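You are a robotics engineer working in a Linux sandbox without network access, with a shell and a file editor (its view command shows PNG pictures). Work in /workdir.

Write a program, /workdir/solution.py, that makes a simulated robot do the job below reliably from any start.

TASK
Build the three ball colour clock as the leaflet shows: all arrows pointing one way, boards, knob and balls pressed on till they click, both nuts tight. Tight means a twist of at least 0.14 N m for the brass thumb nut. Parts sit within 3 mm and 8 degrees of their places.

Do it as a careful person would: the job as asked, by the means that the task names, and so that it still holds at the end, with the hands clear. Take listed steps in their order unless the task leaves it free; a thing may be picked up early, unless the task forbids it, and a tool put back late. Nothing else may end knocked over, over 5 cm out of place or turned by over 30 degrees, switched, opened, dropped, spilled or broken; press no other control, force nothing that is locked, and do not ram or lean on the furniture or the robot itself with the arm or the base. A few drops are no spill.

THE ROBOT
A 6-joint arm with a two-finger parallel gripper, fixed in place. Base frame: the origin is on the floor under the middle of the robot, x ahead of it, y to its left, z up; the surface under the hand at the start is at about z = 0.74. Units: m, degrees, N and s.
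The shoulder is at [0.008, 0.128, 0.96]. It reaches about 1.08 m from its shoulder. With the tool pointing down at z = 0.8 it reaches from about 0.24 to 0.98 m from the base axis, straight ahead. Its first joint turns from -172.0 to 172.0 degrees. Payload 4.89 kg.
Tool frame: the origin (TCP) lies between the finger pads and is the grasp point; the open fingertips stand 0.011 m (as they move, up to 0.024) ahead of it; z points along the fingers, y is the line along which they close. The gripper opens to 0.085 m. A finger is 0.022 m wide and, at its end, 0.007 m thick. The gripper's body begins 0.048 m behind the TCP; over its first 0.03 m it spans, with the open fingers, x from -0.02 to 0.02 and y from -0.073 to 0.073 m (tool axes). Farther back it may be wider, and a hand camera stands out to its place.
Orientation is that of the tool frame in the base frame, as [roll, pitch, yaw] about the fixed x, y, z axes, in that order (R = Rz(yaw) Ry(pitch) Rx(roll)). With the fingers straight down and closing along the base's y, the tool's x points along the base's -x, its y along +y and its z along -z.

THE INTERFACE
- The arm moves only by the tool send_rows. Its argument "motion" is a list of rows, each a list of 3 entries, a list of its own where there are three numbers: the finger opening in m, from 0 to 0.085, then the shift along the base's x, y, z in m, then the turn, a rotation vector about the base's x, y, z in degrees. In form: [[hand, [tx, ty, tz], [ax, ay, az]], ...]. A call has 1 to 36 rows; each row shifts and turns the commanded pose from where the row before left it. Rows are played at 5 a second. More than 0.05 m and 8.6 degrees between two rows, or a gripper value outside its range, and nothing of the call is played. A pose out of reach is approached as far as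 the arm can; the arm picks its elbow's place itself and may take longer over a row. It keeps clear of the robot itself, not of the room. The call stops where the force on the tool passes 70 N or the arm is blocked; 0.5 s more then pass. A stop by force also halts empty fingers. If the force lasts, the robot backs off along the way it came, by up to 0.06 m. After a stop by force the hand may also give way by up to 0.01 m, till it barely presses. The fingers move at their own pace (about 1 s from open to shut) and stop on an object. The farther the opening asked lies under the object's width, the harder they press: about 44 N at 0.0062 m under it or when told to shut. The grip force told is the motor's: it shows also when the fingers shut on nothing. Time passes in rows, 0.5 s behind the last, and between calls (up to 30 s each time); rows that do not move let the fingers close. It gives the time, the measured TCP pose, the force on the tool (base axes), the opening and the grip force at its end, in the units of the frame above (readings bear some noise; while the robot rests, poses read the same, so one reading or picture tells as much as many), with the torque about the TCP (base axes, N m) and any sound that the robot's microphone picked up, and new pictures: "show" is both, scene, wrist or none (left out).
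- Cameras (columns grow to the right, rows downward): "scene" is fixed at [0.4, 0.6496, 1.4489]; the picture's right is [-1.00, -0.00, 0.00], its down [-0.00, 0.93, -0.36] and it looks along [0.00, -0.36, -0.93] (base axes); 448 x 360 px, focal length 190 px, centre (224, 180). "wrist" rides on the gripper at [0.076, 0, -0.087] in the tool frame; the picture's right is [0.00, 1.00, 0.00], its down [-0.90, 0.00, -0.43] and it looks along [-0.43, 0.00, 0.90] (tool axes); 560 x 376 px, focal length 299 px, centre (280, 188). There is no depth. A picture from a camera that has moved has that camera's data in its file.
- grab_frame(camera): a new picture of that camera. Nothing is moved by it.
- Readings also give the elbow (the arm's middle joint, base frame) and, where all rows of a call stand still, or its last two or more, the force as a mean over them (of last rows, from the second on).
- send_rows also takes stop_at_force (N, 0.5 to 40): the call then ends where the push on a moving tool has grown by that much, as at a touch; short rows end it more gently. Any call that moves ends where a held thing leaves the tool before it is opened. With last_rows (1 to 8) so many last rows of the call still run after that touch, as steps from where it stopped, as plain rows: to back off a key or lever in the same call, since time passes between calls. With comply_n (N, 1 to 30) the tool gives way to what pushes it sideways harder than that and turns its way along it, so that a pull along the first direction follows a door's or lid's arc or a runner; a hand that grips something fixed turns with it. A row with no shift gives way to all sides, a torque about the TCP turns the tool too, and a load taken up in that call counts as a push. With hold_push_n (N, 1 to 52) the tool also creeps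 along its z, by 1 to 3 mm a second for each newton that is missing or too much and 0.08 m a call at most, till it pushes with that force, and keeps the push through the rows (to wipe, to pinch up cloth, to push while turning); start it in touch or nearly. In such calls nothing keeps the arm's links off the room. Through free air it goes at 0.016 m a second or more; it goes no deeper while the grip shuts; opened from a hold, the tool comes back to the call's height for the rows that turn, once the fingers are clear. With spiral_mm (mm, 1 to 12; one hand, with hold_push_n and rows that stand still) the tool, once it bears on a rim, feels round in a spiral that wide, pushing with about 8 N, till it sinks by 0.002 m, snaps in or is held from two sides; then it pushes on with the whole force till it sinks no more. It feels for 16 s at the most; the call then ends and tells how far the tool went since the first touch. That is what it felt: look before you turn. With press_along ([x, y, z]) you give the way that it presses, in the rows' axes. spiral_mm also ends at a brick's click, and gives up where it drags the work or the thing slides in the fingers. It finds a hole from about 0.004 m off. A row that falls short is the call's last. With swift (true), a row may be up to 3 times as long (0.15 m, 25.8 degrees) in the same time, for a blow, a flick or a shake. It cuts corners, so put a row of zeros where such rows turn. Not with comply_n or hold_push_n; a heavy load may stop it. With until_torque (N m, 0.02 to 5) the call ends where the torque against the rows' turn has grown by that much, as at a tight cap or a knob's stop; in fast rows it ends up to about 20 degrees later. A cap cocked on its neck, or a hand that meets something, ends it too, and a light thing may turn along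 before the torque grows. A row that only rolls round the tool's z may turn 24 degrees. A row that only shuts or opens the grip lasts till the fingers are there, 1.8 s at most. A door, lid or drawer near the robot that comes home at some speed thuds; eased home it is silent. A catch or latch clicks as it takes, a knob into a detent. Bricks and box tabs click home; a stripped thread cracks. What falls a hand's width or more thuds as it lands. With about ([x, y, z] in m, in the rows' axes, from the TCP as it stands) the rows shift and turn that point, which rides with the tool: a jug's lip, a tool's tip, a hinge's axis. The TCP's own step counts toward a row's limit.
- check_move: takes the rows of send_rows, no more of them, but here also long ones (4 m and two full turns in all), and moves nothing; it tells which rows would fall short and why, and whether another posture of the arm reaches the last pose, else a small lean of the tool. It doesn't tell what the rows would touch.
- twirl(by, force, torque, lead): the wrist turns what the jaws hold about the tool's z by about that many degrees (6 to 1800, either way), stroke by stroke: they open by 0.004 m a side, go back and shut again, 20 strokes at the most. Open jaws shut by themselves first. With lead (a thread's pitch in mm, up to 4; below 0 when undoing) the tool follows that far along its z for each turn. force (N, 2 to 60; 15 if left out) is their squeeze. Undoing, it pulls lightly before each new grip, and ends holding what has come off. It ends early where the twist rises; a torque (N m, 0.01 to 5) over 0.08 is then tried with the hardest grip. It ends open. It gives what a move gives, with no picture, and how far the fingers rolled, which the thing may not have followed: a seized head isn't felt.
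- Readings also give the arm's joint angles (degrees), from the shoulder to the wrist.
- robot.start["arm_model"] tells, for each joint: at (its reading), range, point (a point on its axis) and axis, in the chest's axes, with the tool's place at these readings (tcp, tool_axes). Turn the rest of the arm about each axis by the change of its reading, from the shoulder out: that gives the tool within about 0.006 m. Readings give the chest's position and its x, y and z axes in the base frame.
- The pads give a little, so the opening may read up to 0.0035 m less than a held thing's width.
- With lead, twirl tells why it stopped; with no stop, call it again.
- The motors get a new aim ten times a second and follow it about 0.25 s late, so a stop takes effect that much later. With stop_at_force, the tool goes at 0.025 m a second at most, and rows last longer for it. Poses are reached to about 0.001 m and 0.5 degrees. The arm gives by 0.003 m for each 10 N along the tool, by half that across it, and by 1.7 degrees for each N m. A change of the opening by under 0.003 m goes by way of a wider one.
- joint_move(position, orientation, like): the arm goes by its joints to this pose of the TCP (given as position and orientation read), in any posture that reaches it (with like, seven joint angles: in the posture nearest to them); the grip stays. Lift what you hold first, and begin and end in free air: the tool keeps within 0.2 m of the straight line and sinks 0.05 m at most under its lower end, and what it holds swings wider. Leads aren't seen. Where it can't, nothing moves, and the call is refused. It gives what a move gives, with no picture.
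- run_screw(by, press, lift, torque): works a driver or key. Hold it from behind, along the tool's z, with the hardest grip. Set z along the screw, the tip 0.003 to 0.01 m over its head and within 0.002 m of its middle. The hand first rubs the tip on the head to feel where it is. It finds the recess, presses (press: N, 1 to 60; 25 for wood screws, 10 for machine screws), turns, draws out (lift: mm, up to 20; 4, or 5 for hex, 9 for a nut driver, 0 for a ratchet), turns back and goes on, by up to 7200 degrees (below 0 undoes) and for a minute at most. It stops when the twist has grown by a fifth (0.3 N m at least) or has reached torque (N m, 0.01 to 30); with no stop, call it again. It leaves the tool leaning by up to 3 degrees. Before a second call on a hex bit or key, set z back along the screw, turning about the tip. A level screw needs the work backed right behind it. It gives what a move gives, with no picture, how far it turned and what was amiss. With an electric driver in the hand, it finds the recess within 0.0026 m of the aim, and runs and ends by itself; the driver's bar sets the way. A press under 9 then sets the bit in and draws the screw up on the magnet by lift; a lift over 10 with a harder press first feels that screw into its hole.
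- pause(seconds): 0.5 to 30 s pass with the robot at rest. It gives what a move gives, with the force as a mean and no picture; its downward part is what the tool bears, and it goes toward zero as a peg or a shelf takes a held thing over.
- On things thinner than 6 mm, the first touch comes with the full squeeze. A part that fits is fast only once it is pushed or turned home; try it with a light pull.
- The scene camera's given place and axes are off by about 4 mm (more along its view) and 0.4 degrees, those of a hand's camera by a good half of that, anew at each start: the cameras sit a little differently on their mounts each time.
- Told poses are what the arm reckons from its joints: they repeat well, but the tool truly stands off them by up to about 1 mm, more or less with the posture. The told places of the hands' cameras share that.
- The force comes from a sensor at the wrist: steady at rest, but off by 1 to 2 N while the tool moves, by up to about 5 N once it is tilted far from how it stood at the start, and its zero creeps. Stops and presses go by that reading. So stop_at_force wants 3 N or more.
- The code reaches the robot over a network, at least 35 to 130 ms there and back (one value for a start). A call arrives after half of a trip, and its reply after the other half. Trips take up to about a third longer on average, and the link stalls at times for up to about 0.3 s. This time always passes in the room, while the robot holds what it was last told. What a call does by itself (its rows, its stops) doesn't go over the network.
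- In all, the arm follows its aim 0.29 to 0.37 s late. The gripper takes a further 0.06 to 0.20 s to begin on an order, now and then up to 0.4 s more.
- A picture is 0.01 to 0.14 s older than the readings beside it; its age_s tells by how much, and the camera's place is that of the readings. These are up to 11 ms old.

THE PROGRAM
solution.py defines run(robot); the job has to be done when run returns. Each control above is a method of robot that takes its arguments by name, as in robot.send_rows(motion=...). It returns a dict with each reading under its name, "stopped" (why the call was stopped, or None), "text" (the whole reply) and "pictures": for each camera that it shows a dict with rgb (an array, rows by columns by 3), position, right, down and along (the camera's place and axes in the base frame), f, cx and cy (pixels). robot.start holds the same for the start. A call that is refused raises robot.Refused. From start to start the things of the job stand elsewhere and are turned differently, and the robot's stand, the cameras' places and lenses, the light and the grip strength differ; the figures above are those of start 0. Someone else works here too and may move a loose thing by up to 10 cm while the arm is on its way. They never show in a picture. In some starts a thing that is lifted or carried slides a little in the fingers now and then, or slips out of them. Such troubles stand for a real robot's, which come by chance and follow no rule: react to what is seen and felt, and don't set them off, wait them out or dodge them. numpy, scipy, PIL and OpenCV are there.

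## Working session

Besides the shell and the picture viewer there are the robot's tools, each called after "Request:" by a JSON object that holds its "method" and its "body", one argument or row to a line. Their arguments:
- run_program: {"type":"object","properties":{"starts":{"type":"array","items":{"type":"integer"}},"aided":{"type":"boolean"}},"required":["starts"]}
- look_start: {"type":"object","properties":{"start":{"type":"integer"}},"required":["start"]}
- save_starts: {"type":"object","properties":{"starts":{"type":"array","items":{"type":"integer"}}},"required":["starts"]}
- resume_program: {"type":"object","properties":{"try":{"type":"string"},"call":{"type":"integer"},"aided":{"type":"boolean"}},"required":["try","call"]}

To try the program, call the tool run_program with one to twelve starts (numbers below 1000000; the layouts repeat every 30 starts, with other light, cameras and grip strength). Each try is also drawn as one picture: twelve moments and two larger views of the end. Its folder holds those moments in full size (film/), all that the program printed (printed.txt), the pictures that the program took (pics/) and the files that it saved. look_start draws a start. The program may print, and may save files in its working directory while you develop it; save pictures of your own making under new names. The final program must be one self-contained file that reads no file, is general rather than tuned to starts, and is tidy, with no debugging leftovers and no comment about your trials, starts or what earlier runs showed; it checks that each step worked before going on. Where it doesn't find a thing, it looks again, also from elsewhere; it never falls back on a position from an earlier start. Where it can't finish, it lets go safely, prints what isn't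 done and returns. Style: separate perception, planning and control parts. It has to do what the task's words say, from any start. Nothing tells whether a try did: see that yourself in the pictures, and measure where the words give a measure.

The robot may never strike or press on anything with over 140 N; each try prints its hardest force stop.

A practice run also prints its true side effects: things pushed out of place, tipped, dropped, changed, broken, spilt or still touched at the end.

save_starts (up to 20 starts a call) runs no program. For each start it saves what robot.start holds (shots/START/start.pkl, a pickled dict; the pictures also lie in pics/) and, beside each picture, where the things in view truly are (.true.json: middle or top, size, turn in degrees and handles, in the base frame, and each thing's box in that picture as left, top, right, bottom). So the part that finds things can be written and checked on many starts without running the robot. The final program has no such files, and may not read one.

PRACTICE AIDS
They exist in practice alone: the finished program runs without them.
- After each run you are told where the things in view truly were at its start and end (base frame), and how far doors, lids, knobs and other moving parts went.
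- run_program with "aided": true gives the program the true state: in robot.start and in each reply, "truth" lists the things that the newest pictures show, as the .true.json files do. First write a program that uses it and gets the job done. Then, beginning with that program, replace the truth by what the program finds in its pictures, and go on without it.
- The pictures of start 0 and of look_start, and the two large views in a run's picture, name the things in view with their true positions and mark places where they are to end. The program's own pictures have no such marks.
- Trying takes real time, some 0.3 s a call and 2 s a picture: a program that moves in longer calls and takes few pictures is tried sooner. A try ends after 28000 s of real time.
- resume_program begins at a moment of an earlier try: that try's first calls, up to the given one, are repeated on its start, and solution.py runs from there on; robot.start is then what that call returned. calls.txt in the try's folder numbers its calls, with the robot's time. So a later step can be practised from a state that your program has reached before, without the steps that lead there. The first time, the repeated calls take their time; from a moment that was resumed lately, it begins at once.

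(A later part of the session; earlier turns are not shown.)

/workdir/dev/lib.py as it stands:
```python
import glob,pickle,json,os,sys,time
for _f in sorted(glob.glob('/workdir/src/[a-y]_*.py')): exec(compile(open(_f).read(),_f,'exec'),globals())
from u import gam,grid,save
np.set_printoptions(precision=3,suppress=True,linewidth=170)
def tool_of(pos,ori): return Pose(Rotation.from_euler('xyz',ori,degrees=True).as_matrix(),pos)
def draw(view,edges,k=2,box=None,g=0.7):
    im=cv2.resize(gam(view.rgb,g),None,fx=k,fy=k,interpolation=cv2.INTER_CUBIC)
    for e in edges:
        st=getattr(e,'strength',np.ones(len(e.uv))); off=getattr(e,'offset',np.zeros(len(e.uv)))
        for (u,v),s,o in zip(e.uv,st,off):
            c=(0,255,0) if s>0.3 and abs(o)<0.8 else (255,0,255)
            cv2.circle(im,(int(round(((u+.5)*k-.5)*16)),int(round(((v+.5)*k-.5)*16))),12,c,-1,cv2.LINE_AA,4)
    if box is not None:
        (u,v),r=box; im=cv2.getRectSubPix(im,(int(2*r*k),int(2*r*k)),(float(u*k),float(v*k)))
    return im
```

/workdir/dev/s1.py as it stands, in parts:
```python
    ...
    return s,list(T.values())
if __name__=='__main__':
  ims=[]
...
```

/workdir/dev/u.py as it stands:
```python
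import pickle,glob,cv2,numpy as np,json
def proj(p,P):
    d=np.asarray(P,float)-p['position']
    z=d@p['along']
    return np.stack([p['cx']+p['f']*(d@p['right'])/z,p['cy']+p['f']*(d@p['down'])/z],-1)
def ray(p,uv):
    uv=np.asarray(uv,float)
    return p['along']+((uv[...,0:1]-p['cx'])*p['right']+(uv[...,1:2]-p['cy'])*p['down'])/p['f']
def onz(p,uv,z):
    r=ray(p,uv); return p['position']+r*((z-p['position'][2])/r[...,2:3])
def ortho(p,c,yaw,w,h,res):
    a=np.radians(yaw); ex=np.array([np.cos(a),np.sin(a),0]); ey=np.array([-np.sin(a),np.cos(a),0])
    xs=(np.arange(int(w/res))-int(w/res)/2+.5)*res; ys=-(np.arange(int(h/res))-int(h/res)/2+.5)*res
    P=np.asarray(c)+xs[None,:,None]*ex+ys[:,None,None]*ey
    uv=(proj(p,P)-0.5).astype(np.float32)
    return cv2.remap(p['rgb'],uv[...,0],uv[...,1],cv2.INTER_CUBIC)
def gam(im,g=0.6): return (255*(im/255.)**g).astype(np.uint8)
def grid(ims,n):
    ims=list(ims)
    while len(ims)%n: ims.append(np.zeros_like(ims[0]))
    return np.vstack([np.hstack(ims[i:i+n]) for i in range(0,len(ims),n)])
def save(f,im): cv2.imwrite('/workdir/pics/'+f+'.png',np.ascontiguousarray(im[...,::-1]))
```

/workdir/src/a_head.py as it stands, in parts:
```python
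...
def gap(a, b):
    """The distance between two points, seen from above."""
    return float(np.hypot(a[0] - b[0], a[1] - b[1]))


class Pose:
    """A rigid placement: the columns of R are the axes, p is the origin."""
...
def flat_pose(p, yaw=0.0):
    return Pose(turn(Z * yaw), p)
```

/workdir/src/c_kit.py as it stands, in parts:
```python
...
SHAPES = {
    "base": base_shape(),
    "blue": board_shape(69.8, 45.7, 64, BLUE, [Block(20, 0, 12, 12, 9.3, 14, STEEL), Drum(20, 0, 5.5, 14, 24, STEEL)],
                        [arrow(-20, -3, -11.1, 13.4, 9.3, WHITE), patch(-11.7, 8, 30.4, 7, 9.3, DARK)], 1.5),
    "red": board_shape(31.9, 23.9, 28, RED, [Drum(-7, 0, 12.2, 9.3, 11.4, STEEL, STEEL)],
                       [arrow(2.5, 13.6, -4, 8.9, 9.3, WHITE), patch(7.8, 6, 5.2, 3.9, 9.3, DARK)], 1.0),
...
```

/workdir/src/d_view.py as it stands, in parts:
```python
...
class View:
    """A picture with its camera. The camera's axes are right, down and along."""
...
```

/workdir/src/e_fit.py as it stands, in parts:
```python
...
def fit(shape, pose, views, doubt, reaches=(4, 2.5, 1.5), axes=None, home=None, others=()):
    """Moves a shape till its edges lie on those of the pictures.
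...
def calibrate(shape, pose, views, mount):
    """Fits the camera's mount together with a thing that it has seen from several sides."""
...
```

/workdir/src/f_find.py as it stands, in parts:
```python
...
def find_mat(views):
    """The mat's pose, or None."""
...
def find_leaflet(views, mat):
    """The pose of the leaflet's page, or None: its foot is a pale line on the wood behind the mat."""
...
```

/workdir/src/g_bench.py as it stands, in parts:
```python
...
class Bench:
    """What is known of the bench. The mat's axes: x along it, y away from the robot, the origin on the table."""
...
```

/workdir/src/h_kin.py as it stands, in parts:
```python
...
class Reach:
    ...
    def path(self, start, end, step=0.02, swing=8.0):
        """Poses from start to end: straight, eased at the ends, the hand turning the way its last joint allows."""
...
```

Request:
{"method": "run_program", "body": {
  "starts": [1,2,3,4,7,9,10,14,16,19,22,29],
  "aided": true
}}

```text
start 1: the program ran to its end; ended at 151 s after 81 calls; force stops 0; side effects: none; picture: runs/018_start1/film.png
truly, at the start (base frame, m): clock kit base middle [0.349, 0.502, 0.769], turned -45.0 degrees; black ball bar middle [0.241, 0.414, 0.765], turned 154.0 degrees; cream spacer middle [0.058, 0.499, 0.749], turned 17.0 degrees; cream spacer middle [0.274, 0.659, 0.757], turned 26.0 degrees; blue controller board middle [0.168, 0.842, 0.752], turned 30.0 degrees; red timekeeper board middle [0.046, 0.659, 0.752], turned 76.0 degrees; green lamp board middle [0.072, 0.452, 0.747], turned -98.0 degrees; green lamp board middle [0.264, 0.722, 0.753], turned 105.0 degrees; green lamp board middle [-0.018, 0.611, 0.747], turned -176.0 degrees; orange setting knob middle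 [0.324, 0.652, 0.755], turned -85.0 degrees; brass thumb nut middle [0.585, 0.298, 0.755], turned 139.0 degrees; white diffuser ball middle [0.377, 0.327, 0.768], turned -63.0 degrees; white diffuser ball middle [0.703, 0.435, 0.76], turned 98.0 degrees; white diffuser ball middle [0.566, 0.117, 0.76], turned -109.0 degrees
truly, at the end (base frame, m): clock kit base middle [0.349, 0.502, 0.769], turned -45.0 degrees; black ball bar middle [0.241, 0.414, 0.765], turned 154.0 degrees; blue controller board middle [0.168, 0.842, 0.752], turned 30.0 degrees; red timekeeper board middle [0.046, 0.659, 0.752], turned 76.0 degrees; green lamp board middle [0.264, 0.722, 0.753], turned 105.0 degrees; brass thumb nut middle [0.585, 0.298, 0.755], turned 139.0 degrees; brass thumb nut middle [0.558, 0.232, 0.747], turned -169.0 degrees; white diffuser ball middle [0.377, 0.327, 0.768], turned -63.0 degrees; white diffuser ball middle [0.703, 0.435, 0.76], turned 98.0 degrees; white diffuser ball middle [0.566, 0.117, 0.76], turned -109.0 degrees; grey project board middle [0.314, 0.467, 0.749], turned -45.0 degrees
leaflet err [ 0.003 -0.095 -0.133] 0.7
grip 17.1 15

start 2: the program ran to its end; ended at 162 s after 81 calls; force stops 0; side effects: none; picture: runs/018_start2/film.png
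truly, at the start (base frame, m): clock kit base middle [0.385, 0.537, 0.769], turned -45.0 degrees; black ball bar middle [0.256, 0.434, 0.761], turned 157.0 degrees; cream spacer middle [0.368, 0.712, 0.749], turned 112.0 degrees; blue controller board middle [0.154, 0.88, 0.752], turned -113.0 degrees; red timekeeper board middle [0.143, 0.576, 0.754], turned -102.0 degrees; green lamp board middle [0.182, 0.606, 0.755], turned 150.0 degrees; green lamp board middle [0.284, 0.705, 0.755], turned -165.0 degrees; green lamp board middle [0.18, 0.752, 0.755], turned -108.0 degrees; orange setting knob middle [0.057, 0.791, 0.747], turned -36.0 degrees; brass thumb nut middle [0.651, 0.41, 0.749], turned 167.0 degrees; brass thumb nut middle [0.519, 0.195, 0.747], turned 70.0 degrees; white diffuser ball middle [0.706, 0.296, 0.757], turned 35.0 degrees; white diffuser ball middle [0.643, 0.514, 0.757], turned -152.0 degrees; white diffuser ball middle [0.458, 0.371, 0.768], turned -2.0 degrees; grey project board middle [0.349, 0.502, 0.749], turned -45.0 degrees; colour clock leaflet middle [0.586, 0.725, 0.873], turned -38.0 degrees
truly, at the end (base frame, m): clock kit base middle [0.385, 0.537, 0.769], turned -45.0 degrees; black ball bar middle [0.256, 0.434, 0.761], turned 157.0 degrees; blue controller board middle [0.154, 0.88, 0.752], turned -113.0 degrees; red timekeeper board middle [0.143, 0.576, 0.754], turned -102.0 degrees; green lamp board middle [0.182, 0.606, 0.755], turned 150.0 degrees; green lamp board middle [0.284, 0.705, 0.755], turned -165.0 degrees; green lamp board middle [0.18, 0.752, 0.755], turned -108.0 degrees; orange setting knob middle [0.057, 0.791, 0.747], turned -36.0 degrees; brass thumb nut middle [0.651, 0.41, 0.749], turned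 167.0 degrees; brass thumb nut middle [0.519, 0.195, 0.747], turned 70.0 degrees; white diffuser ball middle [0.706, 0.296, 0.757], turned 35.0 degrees; white diffuser ball middle [0.643, 0.514, 0.757], turned -152.0 degrees; white diffuser ball middle [0.458, 0.371, 0.768], turned -2.0 degrees; grey project board middle [0.349, 0.502, 0.749], turned -45.0 degrees; colour clock leaflet middle [0.586, 0.725, 0.873], turned -38.0 degrees
leaflet <<run_path>.Pose object at 0x7f5968f025d0>
grip 25.4 15

start 3: the program ran to its end; ended at 165 s after 81 calls; force stops 0; side effects: none; picture: runs/018_start3/film.png
truly, at the start (base frame, m): clock kit base middle [0.552, 0.524, 0.768], turned -134.0 degrees; black ball bar middle [0.449, 0.377, 0.762], turned -33.0 degrees; blue controller board middle [0.393, 0.605, 0.76], turned -173.0 degrees; red timekeeper board middle [0.201, 0.729, 0.746], turned -5.0 degrees; green lamp board middle [0.281, 0.779, 0.747], turned -9.0 degrees; green lamp board middle [0.274, 0.717, 0.747], turned 107.0 degrees; green lamp board middle [0.458, 0.641, 0.755], turned 150.0 degrees; orange setting knob middle [0.537, 0.666, 0.747], turned -66.0 degrees; brass thumb nut middle [0.602, 0.254, 0.755], turned -146.0 degrees; brass thumb nut middle [0.675, 0.217, 0.755], turned -179.0 degrees; white diffuser ball middle [0.721, 0.448, 0.768], turned -25.0 degrees; white diffuser ball middle [0.657, 0.373, 0.768], turned 162.0 degrees; white diffuser ball middle [0.629, 0.179, 0.768], turned -116.0 degrees; grey project board middle [0.526, 0.467, 0.749], turned -45.0 degrees
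truly, at the end (base frame, m): clock kit base middle [0.552, 0.524, 0.768], turned -134.0 degrees; black ball bar middle [0.449, 0.377, 0.762], turned -33.0 degrees; blue controller board middle [0.393, 0.605, 0.76], turned -173.0 degrees; red timekeeper board middle [0.201, 0.729, 0.746], turned -5.0 degrees; green lamp board middle [0.281, 0.779, 0.747], turned -9.0 degrees; green lamp board middle [0.274, 0.717, 0.747], turned 107.0 degrees; green lamp board middle [0.458, 0.641, 0.755], turned 150.0 degrees; brass thumb nut middle [0.602, 0.254, 0.755], turned -146.0 degrees; brass thumb nut middle [0.675, 0.217, 0.755], turned -179.0 degrees; white diffuser ball middle [0.721, 0.448, 0.768], turned -25.0 degrees; white diffuser ball middle [0.657, 0.373, 0.768], turned 162.0 degrees; white diffuser ball middle [0.629, 0.179, 0.768], turned -116.0 degrees; grey project board middle [0.526, 0.467, 0.749], turned -45.0 degrees
leaflet err [-0.    -0.091 -0.132] -0.3
grip 29.8 15

start 4: the program ran to its end; ended at 165 s after 80 calls; force stops 0; side effects: none; picture: runs/018_start4/film.png
truly, at the start (base frame, m): clock kit base middle [0.385, 0.608, 0.769], turned -45.0 degrees; black ball bar middle [0.274, 0.493, 0.761], turned -69.0 degrees; blue controller board middle [0.098, 0.591, 0.756], turned 143.0 degrees; red timekeeper board middle [0.166, 0.834, 0.754], turned 59.0 degrees; green lamp board middle [0.078, 0.807, 0.747], turned 155.0 degrees; green lamp board middle [0.087, 0.74, 0.755], turned -64.0 degrees; green lamp board middle [0.217, 0.68, 0.755], turned -147.0 degrees; brass thumb nut middle [0.468, 0.27, 0.755], turned -55.0 degrees; brass thumb nut middle [0.524, 0.306, 0.755], turned 66.0 degrees; white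 diffuser ball middle [0.357, 0.323, 0.76], turned 165.0 degrees; white diffuser ball middle [0.742, 0.553, 0.76], turned -95.0 degrees; white diffuser ball middle [0.589, 0.433, 0.768], turned -127.0 degrees
truly, at the end (base frame, m): clock kit base middle [0.385, 0.608, 0.769], turned -45.0 degrees; black ball bar middle [0.274, 0.493, 0.761], turned -69.0 degrees; blue controller board middle [0.098, 0.591, 0.756], turned 143.0 degrees; red timekeeper board middle [0.166, 0.834, 0.754], turned 59.0 degrees; green lamp board middle [0.078, 0.807, 0.747], turned 155.0 degrees; green lamp board middle [0.087, 0.74, 0.755], turned -64.0 degrees; green lamp board middle [0.217, 0.68, 0.755], turned -147.0 degrees; brass thumb nut middle [0.468, 0.27, 0.755], turned -55.0 degrees; brass thumb nut middle [0.524, 0.306, 0.755], turned 66.0 degrees; white diffuser ball middle [0.357, 0.323, 0.76], turned 165.0 degrees; white diffuser ball middle [0.742, 0.553, 0.76], turned -95.0 degrees; white diffuser ball middle [0.589, 0.433, 0.768], turned -127.0 degrees; grey project board middle [0.349, 0.573, 0.749], turned -45.0 degrees; colour clock leaflet middle [0.556, 0.763, 0.873], turned -38.0 degrees
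leaflet err [ 0.    -0.093 -0.131] -0.5
grip 16.2 15

start 7: the program ran to its end; ended at 155 s after 80 calls; force stops 0; side effects: none; picture: runs/018_start7/film.png
truly, at the start (base frame, m): clock kit base middle [0.416, 0.581, 0.769], turned -58.0 degrees; black ball bar middle [0.16, 0.673, 0.755], turned -118.0 degrees; cream spacer middle [0.031, 0.818, 0.749], turned -119.0 degrees; cream spacer middle [0.164, 0.537, 0.749], turned -126.0 degrees; blue controller board middle [0.3, 0.782, 0.76], turned -166.0 degrees; red timekeeper board middle [0.149, 0.843, 0.75], turned -72.0 degrees; green lamp board middle [0.223, 0.812, 0.755], turned 33.0 degrees; green lamp board middle [0.223, 0.963, 0.747], turned 102.0 degrees; green lamp board middle [0.288, 0.952, 0.747], turned -67.0 degrees; brass thumb nut middle [0.629, 0.403, 0.755], turned -170.0 degrees; brass thumb nut middle [0.483, 0.38, 0.755], turned -18.0 degrees; white diffuser ball middle [0.409, 0.332, 0.768], turned 17.0 degrees; white diffuser ball middle [0.496, 0.214, 0.76], turned -41.0 degrees; white diffuser ball middle [0.272, 0.526, 0.768], turned -180.0 degrees
truly, at the end (base frame, m): clock kit base middle [0.416, 0.581, 0.769], turned -58.0 degrees; black ball bar middle [0.16, 0.673, 0.755], turned -118.0 degrees; cream spacer middle [0.164, 0.537, 0.749], turned -126.0 degrees; blue controller board middle [0.3, 0.782, 0.76], turned -166.0 degrees; red timekeeper board middle [0.149, 0.843, 0.75], turned -72.0 degrees; green lamp board middle [0.154, 0.792, 0.755], turned 30.0 degrees; green lamp board middle [0.223, 0.963, 0.747], turned 102.0 degrees; green lamp board middle [0.288, 0.952, 0.747], turned -67.0 degrees; orange setting knob middle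 [0.521, 0.638, 0.747], turned -47.0 degrees; brass thumb nut middle [0.629, 0.403, 0.755], turned -170.0 degrees; brass thumb nut middle [0.483, 0.38, 0.755], turned -18.0 degrees; white diffuser ball middle [0.409, 0.332, 0.768], turned 17.0 degrees; white diffuser ball middle [0.496, 0.214, 0.76], turned -41.0 degrees; white diffuser ball middle [0.272, 0.526, 0.768], turned -180.0 degrees; grey project board middle [0.349, 0.573, 0.749], turned -45.0 degrees; colour clock leaflet middle [0.584, 0.796, 0.873], turned -45.0 degrees
leaflet err [ 0.001 -0.096 -0.133] -0.1
grip 28.7 16

start 9: the program ran to its end; ended at 142 s after 81 calls; force stops 0; side effects: none; picture: runs/018_start9/film.png
truly, at the start (base frame, m): clock kit base middle [0.349, 0.573, 0.769], turned -45.0 degrees; black ball bar middle [0.256, 0.479, 0.765], turned -45.0 degrees; blue controller board middle [0.005, 0.622, 0.757], turned 17.0 degrees; red timekeeper board middle [0.181, 0.642, 0.754], turned 117.0 degrees; green lamp board middle [0.219, 0.852, 0.747], turned -73.0 degrees; green lamp board middle [0.168, 0.43, 0.747], turned -10.0 degrees; green lamp board middle [-0.016, 0.725, 0.747], turned -29.0 degrees; brass thumb nut middle [0.429, 0.647, 0.751], turned -43.0 degrees; brass thumb nut middle [0.496, 0.58, 0.747], turned 124.0 degrees; white diffuser ball middle [0.446, 0.433, 0.768], turned 43.0 degrees; white diffuser ball middle [0.494, 0.345, 0.768], turned 60.0 degrees; white diffuser ball middle [0.387, 0.326, 0.768], turned -64.0 degrees; grey project board middle [0.314, 0.537, 0.749], turned -45.0 degrees; colour clock leaflet middle [0.564, 0.705, 0.873], turned -46.0 degrees
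truly, at the end (base frame, m): clock kit base middle [0.349, 0.573, 0.769], turned -45.0 degrees; black ball bar middle [0.256, 0.479, 0.765], turned -45.0 degrees; blue controller board middle [0.005, 0.622, 0.757], turned 17.0 degrees; red timekeeper board middle [0.181, 0.642, 0.754], turned 117.0 degrees; green lamp board middle [0.219, 0.852, 0.747], turned -73.0 degrees; green lamp board middle [0.168, 0.43, 0.747], turned -10.0 degrees; green lamp board middle [-0.016, 0.725, 0.747], turned -29.0 degrees; white diffuser ball middle [0.446, 0.433, 0.768], turned 43.0 degrees; white diffuser ball middle [0.494, 0.345, 0.768], turned 60.0 degrees; white diffuser ball middle [0.387, 0.326, 0.768], turned -64.0 degrees; grey project board middle [0.314, 0.537, 0.749], turned -45.0 degrees; colour clock leaflet middle [0.564, 0.705, 0.873], turned -46.0 degrees
leaflet err [-0.    -0.092 -0.131] -0.5
grip 19.5 15

start 10: the program ran to its end; ended at 179 s after 83 calls; force stops 0; side effects: none; picture: runs/018_start10/film.png
truly, at the start (base frame, m): clock kit base middle [0.385, 0.467, 0.769], turned -45.0 degrees; black ball bar middle [0.291, 0.332, 0.762], turned -77.0 degrees; cream spacer middle [0.349, 0.67, 0.749], turned -62.0 degrees; blue controller board middle [0.186, 0.573, 0.76], turned -14.0 degrees; red timekeeper board middle [0.221, 0.753, 0.75], turned 2.0 degrees; green lamp board middle [0.225, 0.511, 0.755], turned -128.0 degrees; green lamp board middle [0.302, 0.713, 0.747], turned -136.0 degrees; green lamp board middle [0.014, 0.657, 0.747], turned -25.0 degrees; orange setting knob middle [0.478, 0.542, 0.747], turned -98.0 degrees; brass thumb nut middle [0.627, 0.337, 0.755], turned 87.0 degrees; brass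 thumb nut middle [0.524, 0.194, 0.755], turned -137.0 degrees; white diffuser ball middle [0.577, 0.387, 0.768], turned -164.0 degrees; white diffuser ball middle [0.701, 0.179, 0.76], turned -102.0 degrees; white diffuser ball middle [0.35, 0.175, 0.76], turned 43.0 degrees; grey project board middle [0.349, 0.431, 0.749], turned -45.0 degrees; colour clock leaflet middle [0.516, 0.721, 0.873], turned -53.0 degrees
truly, at the end (base frame, m): clock kit base middle [0.385, 0.467, 0.769], turned -45.0 degrees; black ball bar middle [0.291, 0.332, 0.762], turned -77.0 degrees; blue controller board middle [0.186, 0.573, 0.76], turned -14.0 degrees; red timekeeper board middle [0.221, 0.753, 0.75], turned 2.0 degrees; green lamp board middle [0.225, 0.511, 0.755], turned -128.0 degrees; green lamp board middle [0.302, 0.713, 0.747], turned -136.0 degrees; green lamp board middle [0.014, 0.657, 0.747], turned -25.0 degrees; brass thumb nut middle [0.524, 0.194, 0.755], turned -137.0 degrees; white diffuser ball middle [0.577, 0.387, 0.768], turned -164.0 degrees; white diffuser ball middle [0.701, 0.179, 0.76], turned -102.0 degrees; white diffuser ball middle [0.35, 0.175, 0.76], turned 43.0 degrees; grey project board middle [0.349, 0.431, 0.749], turned -45.0 degrees
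leaflet err [-0.001 -0.095 -0.129] 0.2
grip 33.5 15

start 14: the program ran to its end; ended at 182 s after 82 calls; force stops 0; side effects: none; picture: runs/018_start14/film.png
truly, at the start (base frame, m): clock kit base middle [0.503, 0.605, 0.769], turned 140.0 degrees; black ball bar middle [0.379, 0.518, 0.762], turned 152.0 degrees; cream spacer middle [0.163, 0.795, 0.749], turned -146.0 degrees; blue controller board middle [0.248, 0.849, 0.76], turned -142.0 degrees; red timekeeper board middle [0.171, 0.71, 0.754], turned -165.0 degrees; green lamp board middle [0.563, 0.693, 0.755], turned 134.0 degrees; green lamp board middle [0.234, 0.718, 0.755], turned -83.0 degrees; green lamp board middle [0.322, 0.885, 0.755], turned -153.0 degrees; brass thumb nut middle [0.672, 0.421, 0.755], turned -157.0 degrees; brass thumb nut middle [0.544, 0.31, 0.75], turned -29.0 degrees; white diffuser ball middle [0.801, 0.552, 0.76], turned -56.0 degrees; white diffuser ball middle [0.675, 0.322, 0.76], turned 21.0 degrees; white diffuser ball middle [0.48, 0.362, 0.76], turned -139.0 degrees
truly, at the end (base frame, m): clock kit base middle [0.503, 0.605, 0.769], turned 140.0 degrees; black ball bar middle [0.379, 0.518, 0.762], turned 152.0 degrees; cream spacer middle [0.163, 0.795, 0.749], turned -146.0 degrees; blue controller board middle [0.248, 0.849, 0.76], turned -142.0 degrees; red timekeeper board middle [0.171, 0.71, 0.754], turned -165.0 degrees; green lamp board middle [0.563, 0.693, 0.755], turned 134.0 degrees; green lamp board middle [0.234, 0.718, 0.755], turned -83.0 degrees; green lamp board middle [0.322, 0.885, 0.755], turned -153.0 degrees; brass thumb nut middle [0.544, 0.31, 0.75], turned -29.0 degrees; white diffuser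 ball middle [0.801, 0.552, 0.76], turned -56.0 degrees; white diffuser ball middle [0.48, 0.362, 0.76], turned -139.0 degrees; grey project board middle [0.455, 0.608, 0.749], turned -45.0 degrees
leaflet err [ 0.006 -0.091 -0.132] 0.7
grip 22.7 15

start 16: the program ran to its end; ended at 165 s after 81 calls; force stops 0; side effects: none; picture: runs/018_start16/film.png
truly, at the start (base frame, m): clock kit base middle [0.526, 0.467, 0.769], turned -45.0 degrees; black ball bar middle [0.303, 0.44, 0.76], turned -19.0 degrees; blue controller board middle [0.395, 0.835, 0.752], turned -71.0 degrees; red timekeeper board middle [0.156, 0.574, 0.746], turned 138.0 degrees; green lamp board middle [0.192, 0.544, 0.755], turned 24.0 degrees; green lamp board middle [0.433, 0.697, 0.753], turned -119.0 degrees; green lamp board middle [0.533, 0.611, 0.747], turned -69.0 degrees; brass thumb nut middle [0.626, 0.521, 0.747], turned 125.0 degrees; white diffuser ball middle [0.617, 0.344, 0.768], turned 95.0 degrees; white diffuser ball middle [0.569, 0.165, 0.768], turned 81.0 degrees; white diffuser ball middle [0.888, 0.217, 0.76], turned -10.0 degrees; grey project board middle [0.491, 0.431, 0.749], turned -45.0 degrees
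truly, at the end (base frame, m): clock kit base middle [0.526, 0.467, 0.769], turned -45.0 degrees; black ball bar middle [0.303, 0.44, 0.76], turned -19.0 degrees; blue controller board middle [0.395, 0.835, 0.752], turned -71.0 degrees; red timekeeper board middle [0.156, 0.574, 0.746], turned 138.0 degrees; green lamp board middle [0.192, 0.544, 0.755], turned 24.0 degrees; green lamp board middle [0.433, 0.697, 0.753], turned -119.0 degrees; green lamp board middle [0.533, 0.611, 0.747], turned -69.0 degrees; white diffuser ball middle [0.617, 0.344, 0.768], turned 95.0 degrees; white diffuser ball middle [0.569, 0.165, 0.768], turned 81.0 degrees; white diffuser ball middle [0.888, 0.217, 0.76], turned -10.0 degrees
leaflet err [-0.004 -0.091 -0.133] -0.1
grip 23.1 15

start 19: the program ran to its end; ended at 151 s after 81 calls; force stops 0; side effects: none; picture: runs/018_start19/film.png
truly, at the start (base frame, m): clock kit base middle [0.526, 0.467, 0.769], turned -45.0 degrees; black ball bar middle [0.248, 0.438, 0.747], turned 137.0 degrees; blue controller board middle [0.315, 0.692, 0.76], turned 129.0 degrees; red timekeeper board middle [0.38, 0.352, 0.754], turned 7.0 degrees; green lamp board middle [0.334, 0.754, 0.747], turned -87.0 degrees; green lamp board middle [0.226, 0.631, 0.752], turned -51.0 degrees; green lamp board middle [0.368, 0.641, 0.755], turned -68.0 degrees; orange setting knob middle [0.192, 0.57, 0.755], turned 13.0 degrees; brass thumb nut middle [0.778, 0.249, 0.751], turned -132.0 degrees; brass thumb nut middle [0.807, 0.325, 0.749], turned -104.0 degrees; white diffuser ball middle [0.608, 0.279, 0.768], turned -47.0 degrees; white diffuser ball middle [0.766, 0.114, 0.76], turned 11.0 degrees; white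 diffuser ball middle [0.542, 0.132, 0.76], turned -119.0 degrees; grey project board middle [0.491, 0.431, 0.749], turned -45.0 degrees
truly, at the end (base frame, m): clock kit base middle [0.526, 0.467, 0.769], turned -45.0 degrees; black ball bar middle [0.248, 0.438, 0.747], turned 137.0 degrees; blue controller board middle [0.315, 0.692, 0.76], turned 129.0 degrees; red timekeeper board middle [0.38, 0.352, 0.754], turned 7.0 degrees; green lamp board middle [0.334, 0.754, 0.747], turned -87.0 degrees; green lamp board middle [0.226, 0.631, 0.752], turned -51.0 degrees; green lamp board middle [0.368, 0.641, 0.755], turned -68.0 degrees; orange setting knob middle [0.192, 0.57, 0.755], turned 13.0 degrees; white diffuser ball middle [0.608, 0.279, 0.768], turned -47.0 degrees; white diffuser ball middle [0.766, 0.114, 0.76], turned 11.0 degrees; white diffuser ball middle [0.542, 0.132, 0.76], turned -119.0 degrees; grey project board middle [0.491, 0.431, 0.749], turned -45.0 degrees
leaflet err [ 0.007 -0.094 -0.13 ] 0.2
grip 22.0 15

start 22: the program ran to its end; ended at 150 s after 77 calls; force stops 0; side effects: none; picture: runs/018_start22/film.png
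truly, at the start (base frame, m): clock kit base middle [0.526, 0.537, 0.769], turned -45.0 degrees; black ball bar middle [0.408, 0.381, 0.754], turned 140.0 degrees; cream spacer middle [0.334, 0.643, 0.757], turned 25.0 degrees; cream spacer middle [0.247, 0.79, 0.749], turned 154.0 degrees; blue controller board middle [0.196, 0.741, 0.752], turned 78.0 degrees; green lamp board middle [0.31, 0.732, 0.755], turned 51.0 degrees; green lamp board middle [0.111, 0.664, 0.747], turned 77.0 degrees; green lamp board middle [0.297, 0.842, 0.747], turned 112.0 degrees; orange setting knob middle [0.249, 0.552, 0.755], turned -156.0 degrees; brass thumb nut middle [0.369, 0.543, 0.755], turned 58.0 degrees; white diffuser ball middle [0.794, 0.197, 0.76], turned 52.0 degrees; white diffuser ball middle [0.544, 0.354, 0.768], turned 43.0 degrees; white diffuser ball middle [0.655, 0.419, 0.768], turned -64.0 degrees; grey project board middle [0.491, 0.502, 0.749], turned -45.0 degrees
truly, at the end (base frame, m): clock kit base middle [0.526, 0.537, 0.769], turned -45.0 degrees; black ball bar middle [0.408, 0.381, 0.754], turned 140.0 degrees; red timekeeper board middle [0.442, 0.775, 0.746], turned -90.0 degrees; brass thumb nut middle [0.735, 0.473, 0.751], turned 134.0 degrees; white diffuser ball middle [0.794, 0.197, 0.76], turned 52.0 degrees; white diffuser ball middle [0.544, 0.354, 0.768], turned 43.0 degrees; white diffuser ball middle [0.655, 0.419, 0.768], turned -64.0 degrees; grey project board middle [0.491, 0.502, 0.749], turned -45.0 degrees; colour clock leaflet middle [0.754, 0.712, 0.873], turned -62.0 degrees
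leaflet err [ 0.003 -0.094 -0.133] 0.2
no view blue.14
no view blue.14
grip 19.2 15

start 29: the program ran to its end; ended at 170 s after 81 calls; force stops 0; side effects: none; picture: runs/018_start29/film.png
truly, at the start (base frame, m): clock kit base middle [0.346, 0.583, 0.769], turned 144.0 degrees; black ball bar middle [0.108, 0.538, 0.754], turned -52.0 degrees; cream spacer middle [0.196, 0.427, 0.747], turned 127.0 degrees; cream spacer middle [0.255, 0.871, 0.749], turned -146.0 degrees; blue controller board middle [0.032, 0.74, 0.757], turned -30.0 degrees; red timekeeper board middle [0.097, 0.857, 0.746], turned 38.0 degrees; green lamp board middle [0.197, 0.879, 0.747], turned -112.0 degrees; green lamp board middle [-0.013, 0.624, 0.747], turned -33.0 degrees; green lamp board middle [0.137, 0.621, 0.755], turned -18.0 degrees; brass thumb nut middle [0.43, 0.417, 0.755], turned -68.0 degrees; brass thumb nut middle [0.231, 0.39, 0.747], turned 68.0 degrees; white diffuser ball middle [0.603, 0.576, 0.759], turned 18.0 degrees; white diffuser ball middle [0.553, 0.331, 0.768], turned -157.0 degrees; white diffuser ball middle [0.445, 0.235, 0.768], turned -38.0 degrees
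truly, at the end (base frame, m): clock kit base middle [0.346, 0.583, 0.769], turned 144.0 degrees; black ball bar middle [0.108, 0.538, 0.754], turned -52.0 degrees; cream spacer middle [0.196, 0.427, 0.747], turned 127.0 degrees; cream spacer middle [0.255, 0.871, 0.749], turned -146.0 degrees; blue controller board middle [0.032, 0.74, 0.757], turned -30.0 degrees; red timekeeper board middle [0.097, 0.857, 0.746], turned 38.0 degrees; green lamp board middle [0.242, 0.965, 0.747], turned -116.0 degrees; green lamp board middle [-0.013, 0.624, 0.747], turned -33.0 degrees; green lamp board middle [0.137, 0.621, 0.755], turned -18.0 degrees; brass thumb nut middle [0.43, 0.417, 0.755], turned -68.0 degrees; brass thumb nut middle [0.231, 0.39, 0.747], turned 68.0 degrees; white diffuser ball middle [0.603, 0.576, 0.759], turned 18.0 degrees; white diffuser ball middle [0.553, 0.331, 0.768], turned -157.0 degrees; white diffuser ball middle [0.445, 0.235, 0.768], turned -38.0 degrees; grey project board middle [0.314, 0.537, 0.749], turned -45.0 degrees
leaflet <<run_path>.Pose object at 0x7f47e15ce5d0>
grip 25.7 16
```

```bash
cd /workdir
cd dev && rm -f ../pics/a.png && cat > data.py <<'E'
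from lib import *
NAMES={'clock':'base','black':'bar','cream':'spacer','blue':'blue','red':'red','green':'green','orange':'knob','brass':'nut','white':'ball'}
LAY=[0,15,1,2,3,4,7,9,10,14,16,19,22,29]
class D_: pass
def load(n):
    f=glob.glob(f'/workdir/runs/01[78]_start{n}/data.pkl')[0]; D=pickle.load(open(f,'rb')); d=D_(); d.n=n
    d.scene=View(D['scene']); d.views=[]
    for tag,pic,tr,R,p,w in D['views']:
        v=View(pic,Pose(R,p),w); v.tag=tag; v.truth=[(NAMES[t['name'].split()[0]],t) for t in tr if t['name'].split()[0] in NAMES]; d.views.append(v)
    d.survey=[v for v in d.views if v.tag in('top','survey')]; d.cal=[v for v in d.views if v.tag=='cal']
    c=f'/workdir/dev/cache{n}.pkl'
    if not os.path.exists(c):
        b=[t for k,t in d.cal[0].truth if k=='base'][0]
        ft,mount=calibrate(SHAPES['base'],flat_pose(b['centre'][:2]+[0.748],b['yaw']),d.cal,Pose())
        for v in d.views: v.mount(mount)
        mat=fit(SHAPES['mat'],find_mat([d.scene]),d.survey,[20,20,0.3,.05,.05,3],(12,8,4,2,1.5)); leaf=find_leaflet(d.survey,mat.pose)
        print(n,'base',ft.pose.p*1000,b['centre'],round(ft.pose.tilt,2),np.round(ft.shares,2),'mount',mount.p*1000,'mat',mat.pose.p*1000,round(mat.pose.yaw,2),round(mat.support,2))
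        pickle.dump([(q.R,q.p) for q in(mount,ft.pose,mat.pose,leaf)],open(c,'wb'))
    d.mount,d.base,d.mat,d.leaflet=[Pose(*q) for q in pickle.load(open(c,'rb'))]
    for v in d.views: v.mount(d.mount)
    d.bench=Bench(d.mat); d.bench.base=d.base; d.bench.leaflet=d.leaflet
    d.parts=[]
    for v in d.survey:
        for k,t in v.truth:
            if k!='base' and not any(k==k2 and gap(t['centre'],t2['centre'])<0.01 for k2,t2 in d.parts): d.parts.append((k,t))
    return d
if __name__=='__main__':
    ims=[]
    for n in LAY:
        d=load(n); ims.append(gam(d.survey[1+LAY.index(n)%2*1].rgb,0.8))
    save('a',grid(ims[2:11],3))
E
python data.py
```

```text
0 base [455.302 466.752 747.189] [0.455, 0.467, 0.769] 0.0 [0.91 0.71 0.74 0.69 0.78] mount [ 1.613  0.161 -5.113] mat [419.129 431.403 739.098] -44.88 0.64
15 base [456.552 678.636 747.317] [0.455, 0.679, 0.769] 0.05 [0.91 0.9  0.78 0.91 0.73] mount [-0.299 -0.501  3.646] mat [421.373 643.701 739.005] -45.06 0.67
1 base [348.677 501.805 746.937] [0.349, 0.502, 0.769] 0.11 [0.93 0.73 0.75 0.75 0.83] mount [ 0.895 -0.325 -0.539] mat [312.777 466.563 739.057] -44.82 0.61
2 base [384.615 537.359 747.56 ] [0.385, 0.537, 0.769] 0.09 [0.92 0.86 0.76 0.81 0.76] mount [ 1.586  0.396 -1.094] mat [349.037 501.563 739.43 ] -44.89 0.65
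3 base [552.319 524.161 746.379] [0.552, 0.524, 0.768] 0.67 [0.92 0.71 0.78 0.71 0.8 ] mount [-0.115 -1.737  6.531] mat [525.504 466.573 739.159] -45.01 0.63
4 base [384.746 608.292 747.992] [0.385, 0.608, 0.769] 0.15 [0.92 0.88 0.79 0.91 0.71] mount [-0.753 -0.883 -3.235] mat [349.534 572.751 739.259] -44.9 0.66
7 base [415.868 581.37  747.214] [0.416, 0.581, 0.769] 0.07 [0.88 0.85 0.74 0.85 0.75] mount [ 1.55   0.774 -1.068] mat [349.248 572.787 738.939] -45.07 0.69
9 base [349.351 572.791 747.354] [0.349, 0.573, 0.769] 0.05 [0.94 0.77 0.81 0.79 0.86] mount [-0.051 -2.207  1.099] mat [313.45  537.795 738.841] -44.88 0.65
10 base [385.003 466.808 748.071] [0.385, 0.467, 0.769] 0.1 [0.92 0.79 0.89 0.81 0.85] mount [-1.798 -0.345 -2.248] mat [349.07  431.979 739.447] -44.92 0.69
14 base [502.219 605.902 747.418] [0.503, 0.605, 0.769] 0.17 [0.89 0.87 0.71 0.9  0.73] mount [-0.644 -1.442  1.665] mat [453.765 609.065 739.272] -44.85 0.6
16 base [526.014 466.261 747.582] [0.526, 0.467, 0.769] 0.1 [0.92 0.72 0.76 0.72 0.83] mount [-1.976 -0.96   5.725] mat [489.808 431.077 739.486] -44.91 0.63
19 base [526.143 466.934 747.452] [0.526, 0.467, 0.769] 0.02 [0.95 0.88 0.78 0.86 0.76] mount [-0.417  1.479 -0.642] mat [490.153 431.748 739.374] -44.86 0.67
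22 base [526.278 537.313 747.296] [0.526, 0.537, 0.769] 0.01 [0.92 0.7  0.81 0.68 0.79] mount [2.524 0.524 7.412] mat [470.758 483.141 739.701] -44.88 0.32
29 base [346.649 583.733 749.056] [0.346, 0.583, 0.769] 0.23 [0.93 0.91 0.82 0.87 0.78] mount [-0.317  0.446 -3.617] mat [315.013 537.485 739.904] -44.94 0.68
```

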